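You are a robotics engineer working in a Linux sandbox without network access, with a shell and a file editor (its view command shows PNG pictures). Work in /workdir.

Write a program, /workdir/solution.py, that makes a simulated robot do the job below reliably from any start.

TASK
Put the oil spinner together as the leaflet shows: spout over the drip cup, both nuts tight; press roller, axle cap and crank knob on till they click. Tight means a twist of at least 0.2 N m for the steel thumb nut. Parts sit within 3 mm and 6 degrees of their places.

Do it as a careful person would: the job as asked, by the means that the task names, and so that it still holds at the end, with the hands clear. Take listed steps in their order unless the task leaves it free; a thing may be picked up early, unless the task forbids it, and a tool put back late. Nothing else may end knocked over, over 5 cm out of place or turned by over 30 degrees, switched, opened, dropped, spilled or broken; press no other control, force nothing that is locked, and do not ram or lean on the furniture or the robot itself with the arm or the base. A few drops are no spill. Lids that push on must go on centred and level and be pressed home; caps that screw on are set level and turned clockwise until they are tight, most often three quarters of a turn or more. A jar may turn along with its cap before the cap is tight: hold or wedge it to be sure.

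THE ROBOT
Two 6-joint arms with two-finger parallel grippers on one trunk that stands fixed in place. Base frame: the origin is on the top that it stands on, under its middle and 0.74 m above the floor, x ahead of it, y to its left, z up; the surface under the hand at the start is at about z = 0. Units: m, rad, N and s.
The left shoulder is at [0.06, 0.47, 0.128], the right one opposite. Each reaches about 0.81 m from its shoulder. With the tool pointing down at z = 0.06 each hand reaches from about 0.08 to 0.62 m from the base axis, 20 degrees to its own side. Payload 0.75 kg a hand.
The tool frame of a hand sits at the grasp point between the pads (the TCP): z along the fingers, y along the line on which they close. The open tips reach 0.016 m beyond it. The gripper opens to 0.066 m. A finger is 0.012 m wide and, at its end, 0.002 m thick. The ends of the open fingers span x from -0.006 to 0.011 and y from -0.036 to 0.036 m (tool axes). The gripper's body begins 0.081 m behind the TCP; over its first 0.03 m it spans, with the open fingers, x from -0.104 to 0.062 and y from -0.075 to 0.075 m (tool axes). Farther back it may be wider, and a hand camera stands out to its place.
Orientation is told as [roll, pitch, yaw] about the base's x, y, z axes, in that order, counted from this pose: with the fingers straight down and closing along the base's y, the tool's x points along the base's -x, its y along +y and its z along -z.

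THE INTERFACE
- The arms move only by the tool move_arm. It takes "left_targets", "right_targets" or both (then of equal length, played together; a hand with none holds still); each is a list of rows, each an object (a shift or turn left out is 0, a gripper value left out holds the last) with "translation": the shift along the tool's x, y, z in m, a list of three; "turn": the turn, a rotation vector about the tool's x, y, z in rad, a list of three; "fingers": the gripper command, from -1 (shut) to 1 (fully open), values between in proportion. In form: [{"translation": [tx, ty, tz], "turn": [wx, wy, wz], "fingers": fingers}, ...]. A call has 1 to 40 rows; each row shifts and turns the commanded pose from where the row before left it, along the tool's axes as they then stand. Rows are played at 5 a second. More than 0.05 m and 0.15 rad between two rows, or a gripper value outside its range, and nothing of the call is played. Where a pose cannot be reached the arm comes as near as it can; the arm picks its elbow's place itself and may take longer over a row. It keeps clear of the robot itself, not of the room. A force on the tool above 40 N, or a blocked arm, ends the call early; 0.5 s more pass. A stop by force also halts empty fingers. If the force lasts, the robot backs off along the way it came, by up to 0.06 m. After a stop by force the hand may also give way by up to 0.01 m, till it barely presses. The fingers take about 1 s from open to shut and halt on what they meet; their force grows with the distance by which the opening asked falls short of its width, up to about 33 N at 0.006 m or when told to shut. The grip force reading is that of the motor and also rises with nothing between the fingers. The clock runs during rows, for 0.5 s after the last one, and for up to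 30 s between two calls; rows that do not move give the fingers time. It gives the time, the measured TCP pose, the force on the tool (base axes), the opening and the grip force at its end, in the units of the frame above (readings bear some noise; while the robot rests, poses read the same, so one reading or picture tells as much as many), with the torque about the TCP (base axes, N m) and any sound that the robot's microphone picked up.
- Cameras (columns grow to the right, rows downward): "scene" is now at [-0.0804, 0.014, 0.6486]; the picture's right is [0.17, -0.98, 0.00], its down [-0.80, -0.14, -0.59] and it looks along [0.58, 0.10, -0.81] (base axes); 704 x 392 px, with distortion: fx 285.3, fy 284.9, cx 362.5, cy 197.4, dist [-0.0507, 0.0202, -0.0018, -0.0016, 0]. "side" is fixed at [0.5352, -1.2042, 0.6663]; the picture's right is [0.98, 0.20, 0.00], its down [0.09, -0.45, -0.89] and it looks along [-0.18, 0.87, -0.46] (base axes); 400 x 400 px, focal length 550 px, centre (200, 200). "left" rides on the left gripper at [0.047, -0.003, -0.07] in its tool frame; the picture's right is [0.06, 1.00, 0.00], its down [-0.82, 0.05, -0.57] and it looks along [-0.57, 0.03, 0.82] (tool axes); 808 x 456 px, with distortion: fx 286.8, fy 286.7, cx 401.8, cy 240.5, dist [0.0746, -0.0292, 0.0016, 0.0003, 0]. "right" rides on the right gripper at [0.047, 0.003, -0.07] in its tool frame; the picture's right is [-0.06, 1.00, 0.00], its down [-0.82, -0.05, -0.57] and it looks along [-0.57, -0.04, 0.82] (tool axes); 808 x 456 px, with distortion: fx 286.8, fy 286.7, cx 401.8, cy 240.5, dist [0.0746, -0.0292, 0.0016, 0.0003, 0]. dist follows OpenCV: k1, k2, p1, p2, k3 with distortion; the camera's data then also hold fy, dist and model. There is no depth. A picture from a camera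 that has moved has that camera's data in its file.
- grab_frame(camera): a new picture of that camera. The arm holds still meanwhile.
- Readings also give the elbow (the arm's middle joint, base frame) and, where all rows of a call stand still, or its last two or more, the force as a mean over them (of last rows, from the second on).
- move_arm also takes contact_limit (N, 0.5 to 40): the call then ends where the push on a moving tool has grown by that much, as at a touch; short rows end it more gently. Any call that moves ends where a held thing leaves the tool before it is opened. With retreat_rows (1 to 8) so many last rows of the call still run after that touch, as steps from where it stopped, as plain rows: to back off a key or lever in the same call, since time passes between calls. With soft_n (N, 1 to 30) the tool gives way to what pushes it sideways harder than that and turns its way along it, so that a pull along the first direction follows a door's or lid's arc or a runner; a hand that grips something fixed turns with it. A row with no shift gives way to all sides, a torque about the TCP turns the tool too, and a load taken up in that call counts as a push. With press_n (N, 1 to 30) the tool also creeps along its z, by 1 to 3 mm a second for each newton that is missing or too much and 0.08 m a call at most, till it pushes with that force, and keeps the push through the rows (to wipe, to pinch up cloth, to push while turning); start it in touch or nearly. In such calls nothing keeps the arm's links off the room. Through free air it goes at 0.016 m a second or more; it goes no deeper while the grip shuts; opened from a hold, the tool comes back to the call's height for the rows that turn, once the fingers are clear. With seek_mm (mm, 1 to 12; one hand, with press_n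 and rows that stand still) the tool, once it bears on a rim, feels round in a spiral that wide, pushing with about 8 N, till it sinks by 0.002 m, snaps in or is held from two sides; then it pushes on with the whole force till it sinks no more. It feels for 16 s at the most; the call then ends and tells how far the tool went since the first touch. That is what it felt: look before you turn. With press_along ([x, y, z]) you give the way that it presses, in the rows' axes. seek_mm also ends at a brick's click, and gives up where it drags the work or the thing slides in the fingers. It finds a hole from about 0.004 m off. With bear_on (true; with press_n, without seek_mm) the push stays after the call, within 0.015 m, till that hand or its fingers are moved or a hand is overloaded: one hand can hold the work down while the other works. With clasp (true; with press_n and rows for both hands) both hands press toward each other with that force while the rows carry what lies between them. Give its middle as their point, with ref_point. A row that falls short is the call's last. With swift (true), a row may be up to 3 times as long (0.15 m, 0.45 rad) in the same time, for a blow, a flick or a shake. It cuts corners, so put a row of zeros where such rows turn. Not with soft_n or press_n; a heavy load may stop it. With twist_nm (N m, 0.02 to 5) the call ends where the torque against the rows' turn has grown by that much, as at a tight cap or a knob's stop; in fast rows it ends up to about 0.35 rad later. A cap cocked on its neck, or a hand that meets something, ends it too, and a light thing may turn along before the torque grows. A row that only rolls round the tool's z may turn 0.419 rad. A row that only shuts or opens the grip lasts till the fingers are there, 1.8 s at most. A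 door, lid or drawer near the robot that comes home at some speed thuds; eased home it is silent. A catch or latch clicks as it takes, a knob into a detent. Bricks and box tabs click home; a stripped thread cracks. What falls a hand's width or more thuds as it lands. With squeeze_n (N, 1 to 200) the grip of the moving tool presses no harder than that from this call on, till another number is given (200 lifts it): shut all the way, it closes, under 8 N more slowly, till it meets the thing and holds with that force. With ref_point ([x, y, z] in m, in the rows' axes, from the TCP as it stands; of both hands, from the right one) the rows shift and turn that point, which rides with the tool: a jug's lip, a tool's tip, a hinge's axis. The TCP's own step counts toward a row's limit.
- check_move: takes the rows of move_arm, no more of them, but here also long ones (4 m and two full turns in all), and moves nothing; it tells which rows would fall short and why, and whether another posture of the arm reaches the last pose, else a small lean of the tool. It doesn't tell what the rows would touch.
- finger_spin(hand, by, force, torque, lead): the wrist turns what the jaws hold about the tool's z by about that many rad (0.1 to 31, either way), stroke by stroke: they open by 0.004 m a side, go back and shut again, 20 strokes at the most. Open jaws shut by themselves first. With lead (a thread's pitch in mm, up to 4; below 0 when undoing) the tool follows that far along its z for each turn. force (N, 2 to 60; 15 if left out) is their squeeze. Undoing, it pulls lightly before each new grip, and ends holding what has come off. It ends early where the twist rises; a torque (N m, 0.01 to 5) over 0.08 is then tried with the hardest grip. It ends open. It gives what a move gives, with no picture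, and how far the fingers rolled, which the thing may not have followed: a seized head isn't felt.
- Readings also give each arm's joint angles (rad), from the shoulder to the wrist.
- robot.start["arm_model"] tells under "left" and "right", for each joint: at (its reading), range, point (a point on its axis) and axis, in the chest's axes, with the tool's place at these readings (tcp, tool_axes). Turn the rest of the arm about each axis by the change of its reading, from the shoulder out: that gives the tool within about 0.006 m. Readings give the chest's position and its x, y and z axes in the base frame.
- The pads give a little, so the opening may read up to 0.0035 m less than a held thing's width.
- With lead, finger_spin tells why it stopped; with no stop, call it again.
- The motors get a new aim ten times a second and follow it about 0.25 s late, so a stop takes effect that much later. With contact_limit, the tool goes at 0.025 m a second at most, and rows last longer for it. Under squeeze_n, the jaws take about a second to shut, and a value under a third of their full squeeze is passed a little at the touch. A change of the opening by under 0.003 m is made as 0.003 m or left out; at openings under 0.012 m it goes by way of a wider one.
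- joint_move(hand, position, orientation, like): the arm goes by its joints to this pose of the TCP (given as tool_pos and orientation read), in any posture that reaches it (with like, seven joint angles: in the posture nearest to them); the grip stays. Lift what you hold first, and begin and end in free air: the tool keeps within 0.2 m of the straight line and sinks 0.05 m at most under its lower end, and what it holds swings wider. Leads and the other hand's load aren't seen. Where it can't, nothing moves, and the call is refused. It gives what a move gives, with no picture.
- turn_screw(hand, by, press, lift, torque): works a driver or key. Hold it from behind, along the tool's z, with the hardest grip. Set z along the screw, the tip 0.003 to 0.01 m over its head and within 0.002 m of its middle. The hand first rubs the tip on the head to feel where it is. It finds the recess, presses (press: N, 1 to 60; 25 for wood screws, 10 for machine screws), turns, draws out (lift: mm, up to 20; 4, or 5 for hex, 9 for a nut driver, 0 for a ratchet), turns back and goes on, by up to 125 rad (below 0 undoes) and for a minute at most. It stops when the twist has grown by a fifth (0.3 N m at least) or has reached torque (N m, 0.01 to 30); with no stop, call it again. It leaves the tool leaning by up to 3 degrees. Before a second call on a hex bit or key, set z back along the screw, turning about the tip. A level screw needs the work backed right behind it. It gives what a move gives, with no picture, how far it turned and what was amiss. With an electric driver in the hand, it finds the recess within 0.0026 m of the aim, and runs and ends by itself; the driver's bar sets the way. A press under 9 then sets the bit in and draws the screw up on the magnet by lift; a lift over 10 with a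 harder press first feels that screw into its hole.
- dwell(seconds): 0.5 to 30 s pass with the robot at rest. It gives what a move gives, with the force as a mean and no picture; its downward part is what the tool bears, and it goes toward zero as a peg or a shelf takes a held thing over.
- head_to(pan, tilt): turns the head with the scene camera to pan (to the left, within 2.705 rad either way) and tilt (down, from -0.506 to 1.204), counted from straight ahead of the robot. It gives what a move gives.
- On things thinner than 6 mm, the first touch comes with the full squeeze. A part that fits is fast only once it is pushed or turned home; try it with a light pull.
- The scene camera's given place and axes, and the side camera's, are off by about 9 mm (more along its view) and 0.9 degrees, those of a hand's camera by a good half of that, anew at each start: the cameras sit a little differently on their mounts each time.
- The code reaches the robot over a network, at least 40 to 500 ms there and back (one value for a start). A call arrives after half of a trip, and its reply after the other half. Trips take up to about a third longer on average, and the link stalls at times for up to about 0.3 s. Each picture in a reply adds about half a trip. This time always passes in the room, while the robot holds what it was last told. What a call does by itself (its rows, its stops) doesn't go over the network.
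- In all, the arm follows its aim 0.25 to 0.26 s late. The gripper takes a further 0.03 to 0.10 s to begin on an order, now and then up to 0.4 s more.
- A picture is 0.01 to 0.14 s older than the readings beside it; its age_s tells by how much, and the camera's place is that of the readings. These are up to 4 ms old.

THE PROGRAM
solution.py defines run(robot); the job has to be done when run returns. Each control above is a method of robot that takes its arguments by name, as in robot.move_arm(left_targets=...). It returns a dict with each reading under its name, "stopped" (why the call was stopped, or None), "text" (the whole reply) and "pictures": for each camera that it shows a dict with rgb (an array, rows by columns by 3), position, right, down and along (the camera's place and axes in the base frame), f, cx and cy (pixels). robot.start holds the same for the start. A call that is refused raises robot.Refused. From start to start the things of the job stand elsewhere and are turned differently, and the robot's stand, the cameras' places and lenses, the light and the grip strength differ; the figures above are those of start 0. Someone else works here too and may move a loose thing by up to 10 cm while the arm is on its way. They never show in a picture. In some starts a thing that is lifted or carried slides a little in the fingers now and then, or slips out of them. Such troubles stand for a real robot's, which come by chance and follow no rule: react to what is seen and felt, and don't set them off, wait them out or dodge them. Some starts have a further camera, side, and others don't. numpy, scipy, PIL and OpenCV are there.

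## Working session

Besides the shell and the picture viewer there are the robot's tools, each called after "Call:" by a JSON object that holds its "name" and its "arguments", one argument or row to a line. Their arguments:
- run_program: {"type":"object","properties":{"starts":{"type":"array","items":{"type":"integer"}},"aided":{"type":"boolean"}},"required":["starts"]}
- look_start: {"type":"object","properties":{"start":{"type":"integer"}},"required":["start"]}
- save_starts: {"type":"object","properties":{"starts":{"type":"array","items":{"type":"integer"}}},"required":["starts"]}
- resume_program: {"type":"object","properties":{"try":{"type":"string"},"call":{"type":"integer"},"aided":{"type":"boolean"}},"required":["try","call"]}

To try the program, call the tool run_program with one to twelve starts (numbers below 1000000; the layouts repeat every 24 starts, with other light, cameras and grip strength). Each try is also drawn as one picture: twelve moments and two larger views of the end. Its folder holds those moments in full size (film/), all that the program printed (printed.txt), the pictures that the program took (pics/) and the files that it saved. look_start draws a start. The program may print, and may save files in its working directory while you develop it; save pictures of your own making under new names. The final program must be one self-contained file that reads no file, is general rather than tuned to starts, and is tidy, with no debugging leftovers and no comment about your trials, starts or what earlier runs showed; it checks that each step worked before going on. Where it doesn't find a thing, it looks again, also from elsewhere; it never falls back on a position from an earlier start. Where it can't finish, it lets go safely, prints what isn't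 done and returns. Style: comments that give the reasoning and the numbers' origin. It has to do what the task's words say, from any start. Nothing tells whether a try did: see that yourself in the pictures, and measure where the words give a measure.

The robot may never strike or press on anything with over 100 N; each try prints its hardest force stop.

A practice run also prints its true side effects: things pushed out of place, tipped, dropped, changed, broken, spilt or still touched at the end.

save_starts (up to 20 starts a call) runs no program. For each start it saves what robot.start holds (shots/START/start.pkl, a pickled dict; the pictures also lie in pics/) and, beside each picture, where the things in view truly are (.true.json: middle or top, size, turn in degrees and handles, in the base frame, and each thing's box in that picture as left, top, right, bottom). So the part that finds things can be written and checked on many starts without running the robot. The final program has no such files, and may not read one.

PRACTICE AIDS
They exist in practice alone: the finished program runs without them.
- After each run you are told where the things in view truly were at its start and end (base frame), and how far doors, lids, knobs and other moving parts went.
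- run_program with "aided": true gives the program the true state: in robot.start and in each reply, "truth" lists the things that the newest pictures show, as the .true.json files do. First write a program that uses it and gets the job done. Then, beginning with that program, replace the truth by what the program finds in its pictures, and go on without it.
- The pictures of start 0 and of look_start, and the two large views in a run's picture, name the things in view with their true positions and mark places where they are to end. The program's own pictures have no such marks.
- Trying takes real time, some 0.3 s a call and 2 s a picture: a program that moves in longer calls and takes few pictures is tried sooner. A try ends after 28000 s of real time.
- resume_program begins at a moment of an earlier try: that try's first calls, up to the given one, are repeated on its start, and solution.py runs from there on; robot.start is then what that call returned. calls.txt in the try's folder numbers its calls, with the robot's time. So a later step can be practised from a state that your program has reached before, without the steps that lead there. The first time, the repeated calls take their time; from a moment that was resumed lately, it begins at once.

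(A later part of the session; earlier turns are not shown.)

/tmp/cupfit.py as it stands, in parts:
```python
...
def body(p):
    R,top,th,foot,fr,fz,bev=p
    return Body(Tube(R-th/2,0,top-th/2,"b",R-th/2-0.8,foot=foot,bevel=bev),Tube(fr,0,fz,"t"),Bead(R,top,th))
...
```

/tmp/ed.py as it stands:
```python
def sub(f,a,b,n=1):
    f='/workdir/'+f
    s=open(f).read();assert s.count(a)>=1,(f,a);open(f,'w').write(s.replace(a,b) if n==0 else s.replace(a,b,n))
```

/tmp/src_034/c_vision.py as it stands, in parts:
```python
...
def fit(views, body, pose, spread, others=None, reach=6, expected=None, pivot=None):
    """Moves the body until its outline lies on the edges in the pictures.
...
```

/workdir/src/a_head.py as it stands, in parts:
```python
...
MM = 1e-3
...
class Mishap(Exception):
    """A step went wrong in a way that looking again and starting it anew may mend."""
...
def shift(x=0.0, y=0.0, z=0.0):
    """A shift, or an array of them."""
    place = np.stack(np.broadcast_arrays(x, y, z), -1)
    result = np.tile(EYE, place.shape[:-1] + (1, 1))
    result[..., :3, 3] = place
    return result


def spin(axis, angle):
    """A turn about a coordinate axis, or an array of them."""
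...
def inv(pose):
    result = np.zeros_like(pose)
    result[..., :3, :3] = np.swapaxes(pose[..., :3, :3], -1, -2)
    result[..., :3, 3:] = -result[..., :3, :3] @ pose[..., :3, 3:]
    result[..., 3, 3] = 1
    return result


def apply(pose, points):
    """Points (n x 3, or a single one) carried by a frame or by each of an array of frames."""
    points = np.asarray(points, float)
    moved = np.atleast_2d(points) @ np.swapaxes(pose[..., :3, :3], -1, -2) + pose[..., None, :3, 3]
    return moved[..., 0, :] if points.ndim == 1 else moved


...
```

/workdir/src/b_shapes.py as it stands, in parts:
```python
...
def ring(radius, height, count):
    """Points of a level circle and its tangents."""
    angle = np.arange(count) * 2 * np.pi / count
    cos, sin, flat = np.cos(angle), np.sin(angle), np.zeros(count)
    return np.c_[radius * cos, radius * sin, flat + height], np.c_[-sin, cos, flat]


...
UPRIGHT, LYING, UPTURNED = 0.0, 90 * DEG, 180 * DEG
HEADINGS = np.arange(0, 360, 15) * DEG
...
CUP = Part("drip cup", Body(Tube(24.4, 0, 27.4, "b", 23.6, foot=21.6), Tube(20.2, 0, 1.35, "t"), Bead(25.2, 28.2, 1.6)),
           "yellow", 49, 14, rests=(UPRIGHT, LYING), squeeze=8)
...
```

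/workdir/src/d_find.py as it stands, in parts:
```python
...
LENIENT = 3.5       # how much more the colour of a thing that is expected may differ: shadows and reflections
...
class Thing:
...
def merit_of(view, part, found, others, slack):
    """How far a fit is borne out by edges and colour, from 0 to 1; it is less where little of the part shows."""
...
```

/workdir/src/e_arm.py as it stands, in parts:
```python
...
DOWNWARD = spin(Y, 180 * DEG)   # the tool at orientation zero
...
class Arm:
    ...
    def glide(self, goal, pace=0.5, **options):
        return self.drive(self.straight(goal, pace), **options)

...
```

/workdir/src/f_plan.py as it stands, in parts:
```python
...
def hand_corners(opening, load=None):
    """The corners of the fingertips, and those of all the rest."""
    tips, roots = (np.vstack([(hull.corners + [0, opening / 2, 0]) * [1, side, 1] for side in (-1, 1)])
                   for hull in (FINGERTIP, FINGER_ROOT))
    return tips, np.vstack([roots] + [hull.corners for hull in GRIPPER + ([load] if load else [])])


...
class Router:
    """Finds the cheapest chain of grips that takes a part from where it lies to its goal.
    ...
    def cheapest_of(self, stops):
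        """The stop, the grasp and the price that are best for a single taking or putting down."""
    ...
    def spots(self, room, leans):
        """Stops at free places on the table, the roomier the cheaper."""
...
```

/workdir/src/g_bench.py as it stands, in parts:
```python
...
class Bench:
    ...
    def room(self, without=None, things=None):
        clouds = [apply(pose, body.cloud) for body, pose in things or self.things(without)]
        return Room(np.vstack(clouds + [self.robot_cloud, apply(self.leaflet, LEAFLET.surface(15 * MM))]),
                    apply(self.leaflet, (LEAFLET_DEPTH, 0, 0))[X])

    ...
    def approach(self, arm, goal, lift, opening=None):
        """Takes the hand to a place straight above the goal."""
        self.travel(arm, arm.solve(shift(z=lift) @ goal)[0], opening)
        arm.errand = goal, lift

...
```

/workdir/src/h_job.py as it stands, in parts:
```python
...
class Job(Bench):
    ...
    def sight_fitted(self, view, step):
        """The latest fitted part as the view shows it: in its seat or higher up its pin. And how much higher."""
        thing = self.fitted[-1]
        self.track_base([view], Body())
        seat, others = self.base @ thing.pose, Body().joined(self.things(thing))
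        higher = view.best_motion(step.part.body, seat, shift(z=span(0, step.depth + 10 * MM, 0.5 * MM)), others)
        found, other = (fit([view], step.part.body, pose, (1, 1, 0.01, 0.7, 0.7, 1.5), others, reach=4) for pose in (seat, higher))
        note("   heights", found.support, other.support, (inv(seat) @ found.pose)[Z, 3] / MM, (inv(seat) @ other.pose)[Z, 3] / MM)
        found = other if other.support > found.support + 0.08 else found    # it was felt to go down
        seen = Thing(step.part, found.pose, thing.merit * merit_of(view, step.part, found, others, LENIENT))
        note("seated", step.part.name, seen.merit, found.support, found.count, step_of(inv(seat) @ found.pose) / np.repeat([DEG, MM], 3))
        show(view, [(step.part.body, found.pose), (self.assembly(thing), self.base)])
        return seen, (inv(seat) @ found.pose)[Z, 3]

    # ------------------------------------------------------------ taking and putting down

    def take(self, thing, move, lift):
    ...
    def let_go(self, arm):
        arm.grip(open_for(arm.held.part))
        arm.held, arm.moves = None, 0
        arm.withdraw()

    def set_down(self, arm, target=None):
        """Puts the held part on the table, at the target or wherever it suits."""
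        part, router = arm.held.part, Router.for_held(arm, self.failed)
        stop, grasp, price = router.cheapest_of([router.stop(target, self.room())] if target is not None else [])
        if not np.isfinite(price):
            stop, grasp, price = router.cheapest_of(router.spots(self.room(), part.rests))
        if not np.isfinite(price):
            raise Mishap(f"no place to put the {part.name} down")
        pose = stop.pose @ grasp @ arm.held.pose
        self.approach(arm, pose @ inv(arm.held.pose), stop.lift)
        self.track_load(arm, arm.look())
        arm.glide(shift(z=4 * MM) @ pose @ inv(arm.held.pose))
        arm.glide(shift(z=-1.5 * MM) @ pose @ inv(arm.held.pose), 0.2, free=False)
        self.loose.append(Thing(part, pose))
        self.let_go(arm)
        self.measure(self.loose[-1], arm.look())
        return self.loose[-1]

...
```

```bash
cd /workdir && python - <<'E'
import sys; sys.path.insert(0,'/tmp')
from ed import sub
sub('src/h_job.py','''        if not np.isfinite(price):
            raise Mishap(f"no place to put the {part.name} down")
        pose = stop.pose @ grasp @ arm.held.pose
''','''        if not np.isfinite(price):
            self.shed(arm)
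            raise Mishap(f"the {part.name} could not be stood up")
        pose = stop.pose @ grasp @ arm.held.pose
''')
sub('src/h_job.py','''    def set_down(self, arm, target=None):''','''    def shed(self, arm):
        """Lets go, just above the table, of a part that sits too askew to be stood up. It will be looked for."""
        part, grip = arm.held.part, DOWNWARD @ arm.held.pose
        lowest = min(apply(grip, part.body.cloud)[:, Z].min(), apply(DOWNWARD, hand_corners(0)[0])[:, Z].min())
        grasps = spin(Z, HEADINGS[:, None]) @ shift(*-apply(grip, part.centre)[:2], 2 * MM - lowest) @ DOWNWARD
        router = Router([arm], part, grasps, np.ones(grasps.shape[:2], bool), self.failed, 3 * MM)
        stop, grasp, price = router.cheapest_of(router.spots(self.room(), [UPRIGHT]))
        if not np.isfinite(price):
            raise Mishap(f"no place to put the {part.name} down")
        self.approach(arm, stop.pose @ grasp, stop.lift)
        arm.glide(stop.pose @ grasp, 0.3, free=False)
        self.last_seen, self.tumbled = stop.pose[:3, 3], True
        self.let_go(arm)

    def set_down(self, arm, target=None):''')
sub('src/h_job.py','''        found = other if other.support > found.support + 0.08 else found    # it was felt to go down
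        seen = Thing(step.part, found.pose, thing.merit * merit_of(view, step.part, found, others, LENIENT))
''','''        found = other if other.support > found.support + 0.08 else found    # it was felt to go down
        foot = np.zeros((1, 3))
        if step.part is CUP:    # no pin holds it upright, so one side may stand on the ring
            rim, foot = seat @ shift(z=CUP.height), ring(CUP.radius, 0, 12)[0]
            found = max((fit([view], CUP.body, shift(*start) @ seat, (6, 6, 0.01, 2, 2, 2), others, reach, seat, rim)
                         for start in ring(1.5 * MM, 0, 6)[0] for reach in (3, 9)), key=lambda found: found.support)
        seen = Thing(step.part, found.pose, thing.merit * merit_of(view, step.part, found, others, LENIENT))
''')
sub('src/h_job.py','''        return seen, (inv(seat) @ found.pose)[Z, 3]
''','''        return seen, apply(inv(seat) @ found.pose, foot)[:, Z].max()
''')
E
awk '/==== step 4 /{f=1} /==== step 5 /{f=0} f' runs/039_start1/log.txt | grep -vE "\[v[0-9]|^base|^spot" | cut -c1-190 | head -60;  awk '/==== step 5 /{f=1} /==== step 6 /{f=0} f' runs/039_start3/log.txt | grep -E "^(in|down|JIG|seated)|T \["| cut -c1-150; for r in runs/039_start[02468]; do grep -B1 -A0 "BASE MOVED" $r/log.txt | cut -c1-100; done
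```

```text
==== step 4 call 159 time 309.90 cpu 37.38
chain lid 1.02 [('left', np.int64(6))]
move lid left True 15.00
measure lid 0.41 [-0.56  0.47  0.13]
measure lid 0.49 [ 0.12 -0.04  0.45]
gripped lid 28.80 32.20
      T [-533.  210.   11.] tilt 0 yaw 4.00 [0.0, 0.021] B [0.252, 0.002] -90.00  inhand err [ 0.13 -0.81 -0.26]
grip lid 0.70 197 [-0.07 -0.15  0.11  0.21 -0.08 -0.63] free 0.69 [-0.03 -0.1   0.01  0.02 -0.01 -0.05]
      T [  0.   1. 198.] tilt 0 yaw -85.00 [0.187, 0.209] B [0.252, 0.002] -90.00  inhand err [ 0.27 -1.41 -1.13]
   wide 0.54 0.54 [-0.2  -0.59  0.05 -0.08  0.01  0.18]
slip? lid 0.54 0.76 [-0.19 -0.59  0.05 -0.08  0.01  0.17] 28.80 votes 197 3 3 0
   drift 0.00 0 [0. 0. 0.]
   off [ 0.03  0.18  0.46 -0.96  0.76 63.62]
      T [  0.   1. 198.] tilt 0 yaw -85.00 [0.187, 0.209] B [0.252, 0.002] -90.00  inhand err [ 0.27 -1.41 -1.13]
      T [  1.   1. 189.] tilt 0 yaw -85.00 [0.178, 0.2] B [0.252, 0.002] -90.00  inhand err [ 0.39 -1.31 -0.75]
slip? lid 0.58 0.48 [-0.07 -0.39  0.02 -0.05  0.01  0.11] 28.80 votes 197 0 0 0
   drift 0.00 0 [0. 0. 0.]
   off [ 0.16 -0.08  0.25  0.27  0.67 54.42]
settled 0.31 3.61
in -7.38 [ 0.19 -0.02 -0.14  0.26  1.25 40.12] [10.4, -18.3, 4.6]
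down [ 0.27 -0.27 -0.53  1.35  1.14  3.55] [4.5, -6.4, 13.3]
JIGGLE 0.00 [ 0.41 -0.24  0.13  2.41  2.2   4.01] [-9.7, 21.1, -1.0]
JIGGLE 135.00 [-0.14 -0.41  0.11  1.53  2.06  3.6 ] [0.6, -4.3, 10.5]
JIGGLE 270.00 [ 0.29 -0.23  0.28  1.12  1.34  3.21] [11.2, -15.7, 3.1]
JIGGLE 405.00 [-0.01 -0.02 -0.23  2.04  2.39  3.76] [-11.3, 19.4, -1.7]
JIGGLE 540.00 [ 0.29 -0.64  0.15 -0.67  0.87  3.15] [8.6, -16.4, 3.7]
JIGGLE 675.00 [0.15 0.16 0.04 1.25 1.54 3.31] [-6.3, 14.7, -0.1]
JIGGLE 810.00 [-0.08 -0.41 -0.09  1.14  1.79  3.19] [7.0, -14.6, 4.1]
JIGGLE 945.00 [ 0.42 -0.13 -0.08 -0.51  0.28  2.59] [9.4, -16.6, 2.8]
      T [  1.   0. 135.] tilt 0 yaw -85.00 [0.124, 0.145] B [0.252, 0.002] -90.00 
   heights 0.65 0.65 0.32 0.32
seated lid 0.35 0.65 193 [-0.01 -0.21  0.    0.47  0.16  0.32]
      T [ 334. -160.   20.] tilt 0 yaw 48.00 [0.0, 0.04] B [0.334, -0.05] -90.00  inhand err [-0.55  0.25 -0.13]
      T [-111.   -1.  207.] tilt 0 yaw -57.00 [0.187, 0.227] B [0.334, -0.05] -90.00  inhand err [ 0.32  0.48 -0.04]
      T [-111.   -1.  207.] tilt 0 yaw -57.00 [0.187, 0.227] B [0.334, -0.05] -90.00  inhand err [ 0.32  0.48 -0.04]
      T [-112.    1.  195.] tilt 0 yaw -56.00 [0.174, 0.215] B [0.334, -0.05] -90.00  inhand err [ 0.42  0.57 -0.07]
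in -7.80 [ 0.05  0.36 -0.24 -0.4   0.37 52.2 ] [7.1, 15.2, 0.7]
down [ 0.27  0.6  -0.2  -0.5   0.12  9.05] [-0.1, 0.8, 9.3]
JIGGLE 0.00 [ 0.09  0.29  0.47 -0.17  0.17  5.78] [-2.4, -2.1, 5.6]
JIGGLE 135.00 [ 0.2   0.   -0.44 -0.32 -0.02  5.32] [-11.7, -23.7, 1.4]
JIGGLE 270.00 [ 0.15  0.38  0.39 -0.47  0.15  0.37] [1.6, 5.4, 11.9]
      T [-112.   -1.  128.] tilt 0 yaw -57.00 [0.108, 0.148] B [0.334, -0.05] -90.00 
seated spacer sleeve 0.78 0.81 69 [-0.56 -0.22  0.   -0.03  0.35 -1.04]
base 0.66 505 [ 0.23  0.12  0.44 -0.19] 0.89
BASE MOVED 0.89
--
base 0.67 500 [-0.16 -0.31  0.48 -0.12] 0.85
BASE MOVED 0.85
base 0.59 509 [ 0.18  0.33  0.89 -0.4 ] 1.29
BASE MOVED 1.29
--
base 0.56 498 [-0.16 -0.04  0.77 -0.14] 1.08
BASE MOVED 1.08
base 0.66 490 [ 0.59  0.39  1.95 -0.39] 3.13
BASE MOVED 3.13
base 0.66 505 [ 0.33 -0.19  0.67 -0.34] 1.33
BASE MOVED 1.33
base 0.60 498 [ 0.3   0.39  0.79 -0.25] 1.44
BASE MOVED 1.44
```

```bash
cd /workdir; ls; wc -l src/*.py dev/*; cat dev/mk.sh; cat src/h_job.py
```

```text
build.py
dev
pics
runs
shots
solution.py
src
start0
   117 src/a_head.py
   281 src/b_shapes.py
   166 src/c_vision.py
   334 src/d_find.py
   257 src/e_arm.py
   331 src/f_plan.py
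   340 src/g_bench.py
   634 src/h_job.py
    12 src/i_run.py
    28 dev/armfit.py
    12 dev/armfit2.py
    29 dev/armfit3.py
    39 dev/ba0.py
    26 dev/ba1.py
    34 dev/ba2.py
    25 dev/base0.py
    43 dev/base1.py
    35 dev/basetest.py
    22 dev/crops.py
    24 dev/findtest.py
    16 dev/fing.py
    46 dev/fing2.py
    20 dev/fitbase.py
    19 dev/fitbase2.py
    11 dev/hyst.py
    12 dev/ins.py
    22 dev/kin.py
    15 dev/measset.py
     3 dev/mk.sh
    10 dev/mont.py
    26 dev/off.py
    37 dev/parts0.py
    28 dev/pinset.py
    32 dev/plantest.py
    11 dev/plotsteps.py
    21 dev/pv.py
    73 dev/shape.py
    11 dev/slips.py
     3 dev/st.sh
    16 dev/stats.py
     3 dev/sum.sh
    13 dev/sweeps.py
    59 dev/track.py
     7 dev/up.py
    88 dev/vis.py
     3 dev/vs.sh
    84 dev/z_job.py
    15 dev/z_kp.py
    25 dev/z_note.py
    26 dev/z_nut.py
    17 dev/z_probe.py
    35 dev/z_sweep.py
    28 dev/z_touch.py
    27 dev/z_twist.py
  3651 total
#!/bin/bash
# mk.sh LAST [statefile] ; env DROPS="lid,drum" DROPAT="0.3,0.95"
cd /workdir; echo "LAST=$1;RESUME='$2';DROPS='$DROPS'.split(',');DROPAT=(${DROPAT:-0.3,0.95})" > /tmp/z_cfg.py; python build.py dev/z_note.py /tmp/z_cfg.py dev/z_job.py && python -c "import solution"
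# ---------------------------------------------------------------- the job

@dataclass(eq=False)
class Step:
    """One part's place. Heights are those of its foot, in mm, in the host's frame (the base's if there is none)."""

    part: Part
    x: float
    y: float
    seat: float          # where it comes to rest
    mouth: float         # where it first needs to be centred
    clear: float         # where it is well above what it goes onto
    host: Part = None
    clicks: bool = False

    @property
    def depth(self):
        return (self.mouth - self.seat) * MM

    @property
    def lift(self):
        return (self.clear - self.seat) * MM


STEPS = [
    Step(BUSH, 0, 0, 66, 101, 121),
    Step(CUP, 0, CUP_RING, 14, 18, 75),
    Step(DRUM, 0, 0, 50, 76, 118),
    Step(BASKET, 0, 0, 76, 101, 145),
    Step(LID, 0, 0, 48.5, 96, 115, BASKET),
    Step(SLEEVE, -POST, 0, 108, 168, 188),
    Step(SLEEVE, POST, 0, 108, 168, 188),
    Step(BAR, 0, 0, 148, 172, 191),
    Step(NUT, -POST, 0, 165.4, 168, 188),
    Step(NUT, POST, 0, 165.4, 168, 188),
    Step(WHEEL, AXLE, 0, 10, 41, 58, BAR),
    Step(ROLLER, 0, 0, 11, 24, 43, BAR, clicks=True),
    Step(CAP, AXLE, 0, 33, 41, 59, BAR, clicks=True),
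    Step(KNOB, CRANK, 0, 11, 25, 45, WHEEL, clicks=True)]

HOVER = 3.5 * MM    # over a pin while the part is centred; heights are known to about 1.5 mm
NEARLY_DOWN = 6.5 * MM    # the arm trails its aim by up to 5 mm; a part that is let go falls the rest
PITCH, BAR_TOP = 1.25 * MM, 158 * MM    # of the studs' thread; where the nuts end
# Twists in N m: of a nut that meets the bar, of a tight one, and the most to give it.
SNUG, TIGHT, FIRM = 0.12, 0.21, 0.28
WRIST_FRICTION = 0.05                   # N m; what the last joint reads while it turns a loose nut
INSET = 3 * MM                          # from the tool's axis to the middle of the pads
ATTEMPTS = 7


@dataclass(eq=False)
class Load:
    """A part in the fingers. Frames are in the tool's frame."""

    part: Part
    pose: np.ndarray
    shown: np.ndarray = None    # the pose that fits its picture best, which is off a little but shows any slip
    support: float = 0.0        # of that fit
    view: View = None           # that picture


def slides_of(part):
    """The ways in which the part may move between the pads, in their frame."""
    if part is DRUM:    # a thin, curved wall also rolls and swivels
        roll, lean, swivel, z = grid(span(-4, 4, 1) * DEG, span(-6, 6, 3) * DEG, span(-7, 7, 1) * DEG, span(-2, 10, 1.5) * MM)
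        return shift(z=z) @ spin(X, roll) @ spin(Y, lean) @ spin(Z, swivel)
    most = 51 if part.radius < 20 * MM else 18    # a small part may be cocked by a pin that it has landed on
    lean, x, z = grid(span(-most, most, 3) * DEG, span(-4.5, 4.5, 1.5) * MM, span(-3, 11, 1) * MM)
    return shift(x, 0, z) @ spin(Y, lean)


def likeliest_aim(misses, sight):
    """Where to try a part next, given the places (x, y, height over the pin) where it has landed on its pin.

    It goes on from within about 1.2 mm. From within 3 mm it sinks onto the pin's taper, the deeper the nearer.
    The first aim is least sure along the camera's line of sight.
    """
    steps = span(-6, 6, 0.25) * MM
    places = np.column_stack(grid(steps, steps))
    apart = length(places[:, None] - misses[:, :2])
    tops = misses[:, Z] + 1.2 * np.clip(3 * MM - apart, 0, 2 * MM)
    stray = len(misses) * tops.var(1) / (0.7 * MM) ** 2 + (tops.mean(1) / (1.5 * MM)) ** 2
    odds = ((1 - 0.8 * np.exp(-(apart / (1.2 * MM)) ** 4)).prod(1) * (1 + stray / 5) ** -3
            / (1 + (length(places - 0.35 * np.outer(places @ sight, sight)) / (2 * MM)) ** 2) ** 2)
    return places[cv2.GaussianBlur(odds.reshape(len(steps), -1), (0, 0), 3).argmax()]


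class Job(Bench):
    def __init__(self, robot):
        super().__init__(robot)
        self.failed = []        # tool poses at which something went wrong

    def seat_of(self, step, fitted=None):
        """The part's frame when fitted, in the base's frame."""
        host = next((thing.pose for thing in fitted or self.fitted if thing.part is step.host), EYE)
        return host @ shift(step.x * MM, step.y * MM, step.seat * MM)

    def nearest(self, things, step, seat):
        return min((thing for thing in things if thing.part is step.part), default=None,
                   key=lambda thing: length(thing.middle - (self.base @ seat)[:3, 3]))

    # ------------------------------------------------------------ measuring

    def measure_grip(self, arm, view):
        """Notes how the part sits in the fingers just after they have shut on it.

        One picture tells the lean of a small part badly, so that is taken over from how it stood on the table.
        The drum's thin wall rights itself between the pads, but the drum is large enough to show its lean.
        """
        held = arm.held
        pad, expected = view.tool @ shift(*pad_of(held.part)), view.tool @ held.pose
        if held.part is DRUM:
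            pose = view.best_motion(DRUM.body, expected, pad @ slides_of(DRUM) @ inv(pad))
            found = fit([view], DRUM.body, pose, (2, 1, 5, 0.5, 1, 1), reach=4, expected=expected, pivot=pad)
        else:
            found = fit([view], held.part.body, expected, (0.2, 0.3, 0.5, 1.5, 0.7, 0.5), reach=9, pivot=pad)
        free = fit([view], held.part.body, found.pose, (3, 6, 3, 3, 1, 3), reach=4, pivot=pad)
        note("grip", held.part.name, found.support, found.count, step_of(inv(pad) @ found.pose @ inv(expected) @ pad) / np.repeat([DEG, MM], 3),
             "free", free.support, step_of(inv(pad) @ free.pose @ inv(found.pose) @ pad) / np.repeat([DEG, MM], 3))
        show(view, [(held.part.body, found.pose)])
        held.pose, held.shown = inv(view.tool) @ found.pose, inv(view.tool) @ free.pose
        held.support, held.view = free.support, view

    def track_load(self, arm, view):
        """Brings the held part's pose up to date if it has slid in the fingers; gives the angle that it turned."""
        held, body = arm.held, arm.held.part.body
        if arm.has_lost_load:
            raise Mishap(f"the {held.part.name} has left the fingers")
        pad, before = view.tool @ shift(*pad_of(held.part)), view.tool @ held.shown
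        now = fit([view], body, before, (3, 6, 3, 3, 1, 3), reach=6, pivot=pad)
        if now.support < 0.8 * held.support:
            slid = view.best_motion(body, before, pad @ slides_of(held.part) @ inv(pad))
            other = fit([view], body, slid, (3, 3, 3, 2, 1, 2), reach=4, pivot=pad)
            note("   wide", now.support, other.support, step_of(inv(pad) @ other.pose @ inv(before) @ pad) / np.repeat([DEG, MM], 3))
            now = other if other.support > now.support + 0.12 else now
        points, pixels, normals = view.outline(body, before)
        moved = ((view.project(apply(inv(view.pose) @ now.pose @ inv(before), points)) - pixels) * normals).sum(1)
        # The fit also wanders as light and background change. So the edges that it says have moved are asked.
        gaps, strengths = held.view.edges_near(pixels, normals, 2)
        telling = (abs(moved) > 1.5) & (strengths > 0.3)
        stayed, went = (view.has_edge(pixels + (gaps + way)[:, None] * normals, normals)[telling].sum() for way in (0, moved))
        note("slip?", held.part.name, now.support, np.sqrt(np.mean(moved ** 2)), step_of(inv(pad) @ now.pose @ inv(before) @ pad) / np.repeat([DEG, MM], 3), arm.opening / MM, "votes", len(points), telling.sum(), stayed, went)
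        if telling.mean() < 0.3 or went < 1.5 * stayed + 0.05 * len(points):
            return 0.0
        note("SLIPPED")
        slide = inv(view.tool) @ now.pose @ inv(held.shown)
        held.pose, held.shown, held.support, held.view = slide @ held.pose, slide @ held.shown, now.support, view
        return length(step_of(slide)[:3])

    def measure_wheel(self):
        """The wheel turns freely, so its crank pin is looked for anew."""
        wheel = next(thing for thing in self.fitted if thing.part is WHEEL)
        for _ in range(3):
            seen, others = Thing(WHEEL, self.base @ wheel.pose), self.around(wheel)
            orient(seen, [self.look_closely(seen, WHEEL.mark, EYE[None], others)], others)
            note("wheel", seen.oriented, step_of(inv(self.base @ wheel.pose) @ seen.pose) / np.repeat([DEG, MM], 3))
            wheel.pose = wheel.pose @ spin(Z, yaw_of(inv(self.base @ wheel.pose) @ seen.pose))
            if seen.oriented:
                break

    def sight_fitted(self, view, step):
        """The latest fitted part as the view shows it: in its seat or higher up its pin. And how much higher."""
        thing = self.fitted[-1]
        self.track_base([view], Body())
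        seat, others = self.base @ thing.pose, Body().joined(self.things(thing))
        higher = view.best_motion(step.part.body, seat, shift(z=span(0, step.depth + 10 * MM, 0.5 * MM)), others)
        found, other = (fit([view], step.part.body, pose, (1, 1, 0.01, 0.7, 0.7, 1.5), others, reach=4) for pose in (seat, higher))
        note("   heights", found.support, other.support, (inv(seat) @ found.pose)[Z, 3] / MM, (inv(seat) @ other.pose)[Z, 3] / MM)
        found = other if other.support > found.support + 0.08 else found    # it was felt to go down
        foot = np.zeros((1, 3))
        if step.part is CUP:    # no pin holds it upright, so one side may stand on the ring
            rim, foot = seat @ shift(z=CUP.height), ring(CUP.radius, 0, 12)[0]
            found = max((fit([view], CUP.body, shift(*start) @ seat, (6, 6, 0.01, 2, 2, 2), others, reach, seat, rim)
                         for start in ring(1.5 * MM, 0, 6)[0] for reach in (3, 9)), key=lambda found: found.support)
        seen = Thing(step.part, found.pose, thing.merit * merit_of(view, step.part, found, others, LENIENT))
        note("seated", step.part.name, seen.merit, found.support, found.count, step_of(inv(seat) @ found.pose) / np.repeat([DEG, MM], 3))
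        show(view, [(step.part.body, found.pose), (self.assembly(thing), self.base)])
        return seen, apply(inv(seat) @ found.pose, foot)[:, Z].max()

    # ------------------------------------------------------------ taking and putting down

    def take(self, thing, move, lift):
        arm, part = move.arm, thing.part
        self.approach(arm, thing.pose @ move.grasp, lift, open_for(part))
        self.measure(thing, arm.look())
        arm.glide(thing.pose @ move.grasp)
        self.measure(thing, arm.look())
        if length(arm.settle(thing.pose @ move.grasp, pad_of(part), 1.5 * MM)) > 4.5 * MM:
            raise Mishap(f"the hand does not get to the {part.name}")
        arm.grip(0, squeeze_n=part.squeeze)
        note("gripped", part.name, arm.opening / MM, arm.reading("finger_force"))
        if not max(part.width / 2, part.width - 4) < arm.opening / MM < part.width + 2:
            raise Mishap(f"the fingers did not shut on the {part.name}")
        grip = inv(arm.pose) @ thing.pose
        self.loose.remove(thing)
        arm.held, arm.moves = Load(part, shift(y=-apply(grip @ move.grasp, pad_of(part))[Y]) @ grip), 0
        self.measure_grip(arm, arm.look())
        arm.withdraw()

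    def let_go(self, arm):
        arm.grip(open_for(arm.held.part))
        arm.held, arm.moves = None, 0
        arm.withdraw()

    def shed(self, arm):
        """Lets go, just above the table, of a part that sits too askew to be stood up. It will be looked for."""
        part, grip = arm.held.part, DOWNWARD @ arm.held.pose
        lowest = min(apply(grip, part.body.cloud)[:, Z].min(), apply(DOWNWARD, hand_corners(0)[0])[:, Z].min())
        grasps = spin(Z, HEADINGS[:, None]) @ shift(*-apply(grip, part.centre)[:2], 2 * MM - lowest) @ DOWNWARD
        router = Router([arm], part, grasps, np.ones(grasps.shape[:2], bool), self.failed, 3 * MM)
        stop, grasp, price = router.cheapest_of(router.spots(self.room(), [UPRIGHT]))
        if not np.isfinite(price):
            raise Mishap(f"no place to put the {part.name} down")
        self.approach(arm, stop.pose @ grasp, stop.lift)
        arm.glide(stop.pose @ grasp, 0.3, free=False)
        self.last_seen, self.tumbled = stop.pose[:3, 3], True
        self.let_go(arm)

    def set_down(self, arm, target=None):
        """Puts the held part on the table, at the target or wherever it suits."""
        part, router = arm.held.part, Router.for_held(arm, self.failed)
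        stop, grasp, price = router.cheapest_of([router.stop(target, self.room())] if target is not None else [])
        if not np.isfinite(price):
            stop, grasp, price = router.cheapest_of(router.spots(self.room(), part.rests))
        if not np.isfinite(price):
            self.shed(arm)
            raise Mishap(f"the {part.name} could not be stood up")
        pose = stop.pose @ grasp @ arm.held.pose
        self.approach(arm, pose @ inv(arm.held.pose), stop.lift)
        self.track_load(arm, arm.look())
        arm.glide(shift(z=4 * MM) @ pose @ inv(arm.held.pose))
        arm.glide(shift(z=-1.5 * MM) @ pose @ inv(arm.held.pose), 0.2, free=False)
        self.loose.append(Thing(part, pose))
        self.let_go(arm)
        self.measure(self.loose[-1], arm.look())
        return self.loose[-1]

    def bring(self, thing, step):
        """Gets the thing into a hand that can fit it; gives the last move."""
        for _ in range(4):
            if not thing.oriented:
                self.inspect(thing)
            room, router = self.room(thing), Router.for_loose(self.arms, thing, self.failed)
< truncated lines 312-419 >
... * MM, aside), 0.15, free=False)
                note("in2", (height() - step.depth) / MM, step_of(inv(seat()) @ arm.pose @ held.pose) / np.repeat([DEG, MM], 3), arm.reading("contact_force"))
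            if height() < entered:
                break
            note("BLOCKED")
            misses.append(place() - (0, 0, step.depth))
            arm.glide(tool_at(step.depth + 3 * HOVER, aside), 0.3)
            aside = likeliest_aim(np.array(misses), unit((inv(seat()) @ arm.pose)[:2, X]))
        else:
            raise Mishap(f"the {part.name} does not go onto its pin")
        if step.depth > 8 * MM:
            arm.glide(tool_at(0, aside), 0.2, free=False)
            note("down", step_of(inv(seat()) @ arm.pose @ held.pose) / np.repeat([DEG, MM], 3), arm.reading("contact_force"))
        # A part that binds on its pins is worked down by small moves to all sides.
        for way in np.arange(8) * 135 * DEG:
            if part is not DRUM and height() > (NEARLY_DOWN - MM if step.clicks else 3 * MM):
                lean = step_of(inv(seat()) @ arm.pose @ held.pose)[:3]
                wish = nudge(np.r_[-lean, 2 * MM * np.cos(way), 2 * MM * np.sin(way), -2 * MM])
                arm.glide(seat() @ shift(*aside) @ wish @ inv(held.pose), 0.3, free=False)
                note("JIGGLE", way / DEG, step_of(inv(seat()) @ arm.pose @ held.pose) / np.repeat([DEG, MM], 3), arm.reading("contact_force"))
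        # The fork leaves the spout two degrees either way, and holds it 13 mm up if it lands on a prong.
        for turn in np.array([3, -3, 6, -6, 9, -9]) * DEG:
            if part is DRUM and height() > NEARLY_DOWN:
                note("FORK", turn / DEG)
                arm.glide(tool_at(18 * MM), 0.3, free=False)
                heading = turn
                arm.glide(tool_at(18 * MM), 0.2, free=False)
                arm.glide(tool_at(0), 0.2, free=False)
        if height() > NEARLY_DOWN:
            raise Mishap(f"the {part.name} does not go all the way down")
        if step.clicks:
            self.press(arm, tool_at(0, aside))

    def press(self, arm, home):
        """Aims deeper and deeper below the home pose until the part clicks; the wrist is kept from giving way."""
        wish = home
        while "snap" not in self.link.heard:
            if arm.reading("contact_force")[Z] > 34 or (home - wish)[Z, 3] > 60 * MM or self.link.reply["stopped"]:
                raise Mishap(f"the {arm.held.part.name} does not click")
            righting = nudge(np.r_[0.5 * step_of(home @ inv(arm.pose))[:3], 0, 0, -4 * MM])
            wish = about(apply(wish @ arm.held.pose, (0, 0, 0)), righting) @ wish
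            arm.drive(arm.solve(wish)[0], free=False)
            note("press", (home - wish)[Z, 3] / MM, step_of(inv(home @ arm.held.pose) @ arm.pose @ arm.held.pose) / np.repeat([DEG, MM], 3), arm.reading("contact_force"))
        arm.drive(arm.solve(home)[0], free=False)

    def tighten(self, step, arm=None, grasp=None):
        """Screws the latest nut down in strokes: the one that the arm has just set on, or one let go half way."""
        nut, opening = self.fitted[-1], open_for(NUT)
        room, seat = self.room(nut), self.base @ self.seat_of(step)
        if arm is None:
            grasps = grasps_of(NUT, TILTS)[0][0]
            number, tilt = divmod(self.wrench_prices(grasps, room, seat).argmin(), len(grasps))
            arm, grasp = self.arms[number], grasps[tilt]
        upright = grasp[Z, Z] < -0.999
        high, low = free_arc(arm, room, seat, grasp, opening)
        if high - low < 0.65:
            raise Mishap("there is no room to turn the nut")

        def hand(heading, rise=0.0, inset=0.0):
            return self.base @ nut.pose @ spin(Z, heading) @ shift(z=rise) @ grasp @ shift(-inset)

        def heading():
            return low - 0.2 + (yaw_of(inv(self.base @ nut.pose) @ arm.pose @ inv(grasp)) - low + 0.2) % (2 * np.pi)

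        def swing(end, rate, rise=0.0, inset=0.0):
            start = heading()
            path = arm.solve(hand(start + eased(int(abs(end - start) / rate) + 2) * (end - start), rise, inset))[0]
            if upright and not rise:    # only the last joint has to move
                path = np.c_[np.tile(arm.angles[:5], (len(path), 1)), path[:, 5]]
            return path

        def turns_left():
            return (nut.pose[Z, 3] - BAR_TOP) / PITCH

        def twist():
            """Only the torque about the tool's own axis is free of the other joints' friction."""
            axis = arm.pose[:3, Z]
            return (-axis @ arm.reading("wrist_torque") - WRIST_FRICTION) / -axis[Z]

        def give_way():
            """The nut centres the shut fingers. If that pulls the hand aside, the base is not where it was thought."""
            aside = (inv(hand(heading())) @ arm.pose)[Y, 3]
            self.base = shift(*0.6 * aside * arm.pose[:2, Y]) @ self.base

        def sight_nut():
            """The strokes of a tilted hand can drag the base along."""
            view, others = arm.look(), Body().joined(self.things(nut))
            seen = weigh(view, Thing(NUT, self.base @ nut.pose), others, 3, height=1)
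            note("   nut", seen.merit, (seen.pose - self.base @ nut.pose)[:3, 3] / MM)
            if seen.merit < 0.7 * CONVINCING:
                raise Mishap("the nut is not to be seen on its stud")
            self.base = shift(*0.7 * (seen.pose - self.base @ nut.pose)[:2, 3]) @ self.base

        def regrip(room_needed, inset=0.0):
            arm.grip(opening)
            if heading() - low < room_needed and upright:
                arm.drive(swing(high, 0.4))
            elif heading() - low < room_needed:
                arm.drive(np.vstack([arm.straight(hand(heading(), 18 * MM)), swing(high, 0.13, 18 * MM)]))
                sight_nut()
                arm.glide(hand(high), 0.3)
            for _ in range(3):
                miss = arm.settle(hand(min(heading(), high), inset=inset), pad_of(NUT), 0.7 * MM, 4 * DEG)
                if length(miss) < 3 * MM:
                    break
            else:
                raise Mishap("the hand does not get to the nut")
            arm.grip(0)
            note("   regrip", miss / MM, arm.opening / MM, arm.reading("wrist_torque"))
            if abs(arm.opening / MM - NUT.width) > 3:
                nut.merit /= 2    # it now takes a clearer picture to believe that it is there
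                raise Mishap("the fingers did not shut on the nut")
            give_way()

        def stroke(turn, rise=0.0):
            """Whether the nut has met resistance."""
            start = heading()
            path = swing(max(start - turn, low), 0.4 if upright and turn > 1 and not rise else 0.12, rise)
            stopped = arm.drive(path, free=False, twist_nm=SNUG)["stopped"]
            nut.pose[Z, 3] = max(nut.pose[Z, 3] - (start - heading()) / (2 * np.pi) * PITCH, BAR_TOP)
            note("stroke", start - heading(), turns_left(), (stopped or "")[:50], twist(), arm.reading("wrist_torque"), arm.reading("contact_force"),
                 step_of(inv(hand(heading())) @ arm.pose) / np.repeat([DEG, MM], 3), arm.opening / MM)
            give_way()
            return bool(stopped) or twist() > SNUG

        def wring():
            """Turns on in small steps, over one of the nut's twelve flats at most; gives the greatest twist.

            The pads slip at about 0.26 N m, and then the nut rolls along them. So it is held in their middle.
            """
            regrip(0.6, INSET)
            start, most = heading(), 0.0
            for turn in span(0.075, 0.6, 0.075):
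                arm.drive(swing(start - turn, 0.1, inset=INSET), free=False)
                note("   wring", start - heading(), twist(), arm.reading("wrist_torque"), arm.reading("contact_force"), step_of(inv(hand(heading(), inset=INSET)) @ arm.pose)[3:] / MM, arm.opening / MM)
                slipping, most = twist() < most + 0.01, max(twist(), most)
                if most > FIRM or (slipping and most > TIGHT + 0.03):
                    break
            return most

        if arm.held:
            arm.held = None
            stroke(3.0, -3 * MM)    # pressing lightly, for the thread to catch
        else:
            self.approach(arm, hand(high), step.lift, opening)
            sight_nut()
            arm.glide(hand(high), 0.3)
            regrip(0)
        # The last third of a turn is made in short strokes. The thread may have caught up to two turns late.
        wrings = []
        for _ in range(int(turns_left() * 2 * np.pi / (high - low)) + 40):
            if heading() - low < 0.3:
                regrip(0.3)
            if stroke(max((turns_left() - 0.35) * 2 * np.pi, 0.5)):
                for _ in range(2 if turns_left() < 1 else 0):
                    wrings.append(wring())
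                    if wrings[-1] > FIRM or sum(most > TIGHT for most in wrings) > 1:
                        arm.grip(opening)
                        arm.withdraw()
                        return self.follow_base()    # the twist may have turned it
                regrip(0.6)
        raise Mishap("the nut does not get tight")

    def place(self, step):
        """Fetches the step's part and puts it in its place; a nut is screwed down, too."""
        self.recount()
        if step.host is WHEEL:
            self.measure_wheel()
        part, seat = step.part, self.base @ self.seat_of(step)
        thing = self.nearest(self.loose, step, self.seat_of(step))
        if thing is None:
            raise Mishap(f"the {part.name} is nowhere to be seen")
        aside, rise = length((thing.pose - seat)[:2, 3]), (thing.pose - seat)[Z, 3]
        if part is NUT and aside < 6 * MM and -10 * MM < rise < 1.5 * MM and lean_of(thing.pose) < 10 * DEG:
            self.loose.remove(thing)    # it is on its thread after all, and must not be pulled at
            self.fitted.append(Thing(part, shift(z=rise) @ self.seat_of(step)))
            return self.tighten(step)
        move = self.bring(thing, step)
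        arm, heading = move.arm, 0.0
        wrench = spin(Z, -yaw_of(move.grasp @ DOWNWARD)) @ move.grasp
        if part is NUT:
            heading = free_arc(arm, self.room(), seat, wrench, open_for(NUT))[0] - yaw_of(move.grasp @ DOWNWARD)
        elif part.is_round:
            router = Router.for_held(arm, self.failed)
            _, grasp, price = router.cheapest_of([router.stop(seat, self.room(), step.lift)])
            if not np.isfinite(price):
                raise Mishap(f"the {part.name} cannot be fitted with this grip")
            heading = yaw_of(grasp @ arm.held.pose)
        self.link.heard = ""
        try:
            self.mount(arm, step, heading)
        except Mishap:
            if arm.errand and arm.has_lost_load:    # it may have dropped onto its pin; the check will tell
                self.fitted.append(Thing(part, self.seat_of(step)))
            raise
        self.fitted.append(Thing(part, self.seat_of(step)))
        if part is NUT:    # its twist is proof enough that it sits
            self.tighten(step, arm, wrench)
        else:
            self.let_go(arm)
            self.check(step, arm.look())

    def check(self, step, view=None):
        """Makes sure that the part sits in its place; else it counts as a loose one again."""
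        thing, sights = self.fitted[-1], []
        for attempt in range(3):
            if attempt == 1:
                self.follow_base()
            placed = Thing(step.part, self.base @ thing.pose)
            view = view or self.look_closely(placed, step.part.body, EYE[None], self.around(thing))
            sights.append(self.sight_fitted(view, step))
            seen, rise = sights[-1]
            if seen.merit > 0.8 * CONVINCING and rise < 3.5 * MM:    # heights are seen to about 2.5 mm
                break
            view = None
        else:
            note("NOT SEATED")
            self.fitted.pop()
            seen, rise = max(sights, key=lambda sight: sight[0].merit)
            if seen.merit > CONVINCING:
                self.loose.append(seen)
            self.last_seen, self.tumbled = seen.middle, True
            raise Mishap(f"the {step.part.name} does not sit in its place")
        if step.part is DRUM:
            view = self.look_closely(placed, DRUM.mark, EYE[None], self.around(thing))
            orient(placed, [view], self.around(thing))
            note("drum yaw", placed.oriented, step_of(inv(self.base @ thing.pose) @ placed.pose) / np.repeat([DEG, MM], 3))
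            if placed.oriented and abs(yaw_of(inv(self.base) @ placed.pose)) > 12 * DEG:    # beside the fork
                self.fitted.pop()
                self.loose.append(placed)
                raise Mishap("the spout is not over the cup")

    def do(self, step):
        """Does the step, or what is left of it."""
        if len(self.fitted) > STEPS.index(step):
            self.check(step)
            if step.part is NUT:
                self.tighten(step)
            elif step.clicks and "snap" not in self.link.heard:
                self.loose.append(Thing(step.part, self.base @ self.fitted.pop().pose))
        if len(self.fitted) == STEPS.index(step):
            self.place(step)

    # ------------------------------------------------------------ when things go wrong

    def recount(self):
        """Searches for the parts that are neither fitted nor known to lie somewhere."""
        missing = [step.part for step in STEPS]
        for thing in self.loose + self.fitted:
            missing.remove(thing.part)
        if missing:
            self.search(missing)

    def clear_hands(self):
        """Gets both hands empty and up in the free air."""
        for arm in self.arms:
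            if arm.has_lost_load:
                self.last_seen, self.tumbled, arm.held = arm.pose[:3, 3], True, None
            if arm.errand:
                self.failed.append(arm.errand[0])
                if not arm.held:
                    arm.grip(min(max(arm.opening + 2 * PLAY, 40 * MM), FULL_OPENING))
                arm.withdraw(free=False)
            if arm.held:
                thing = self.set_down(arm)
                thing.oriented = thing.part.mark is None
        if self.base is not None:
            self.go_home()

    def persist(self, action, *arguments):
        """Whether the action has worked in the end. After a mishap it begins anew with clear hands."""
        for attempt in range(ATTEMPTS):
            try:
                if attempt:
                    self.clear_hands()
                if attempt and self.head is not None:
                    self.follow_base()
                action(*arguments)
                return True
            except (Mishap, ValueError, LookupError) as trouble:    # the last two from a picture that shows nothing
                print(f"Trouble: {trouble}.")
                note("MISHAP", trouble, "" if isinstance(trouble, Mishap) else traceback.format_exc())
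        return False
```

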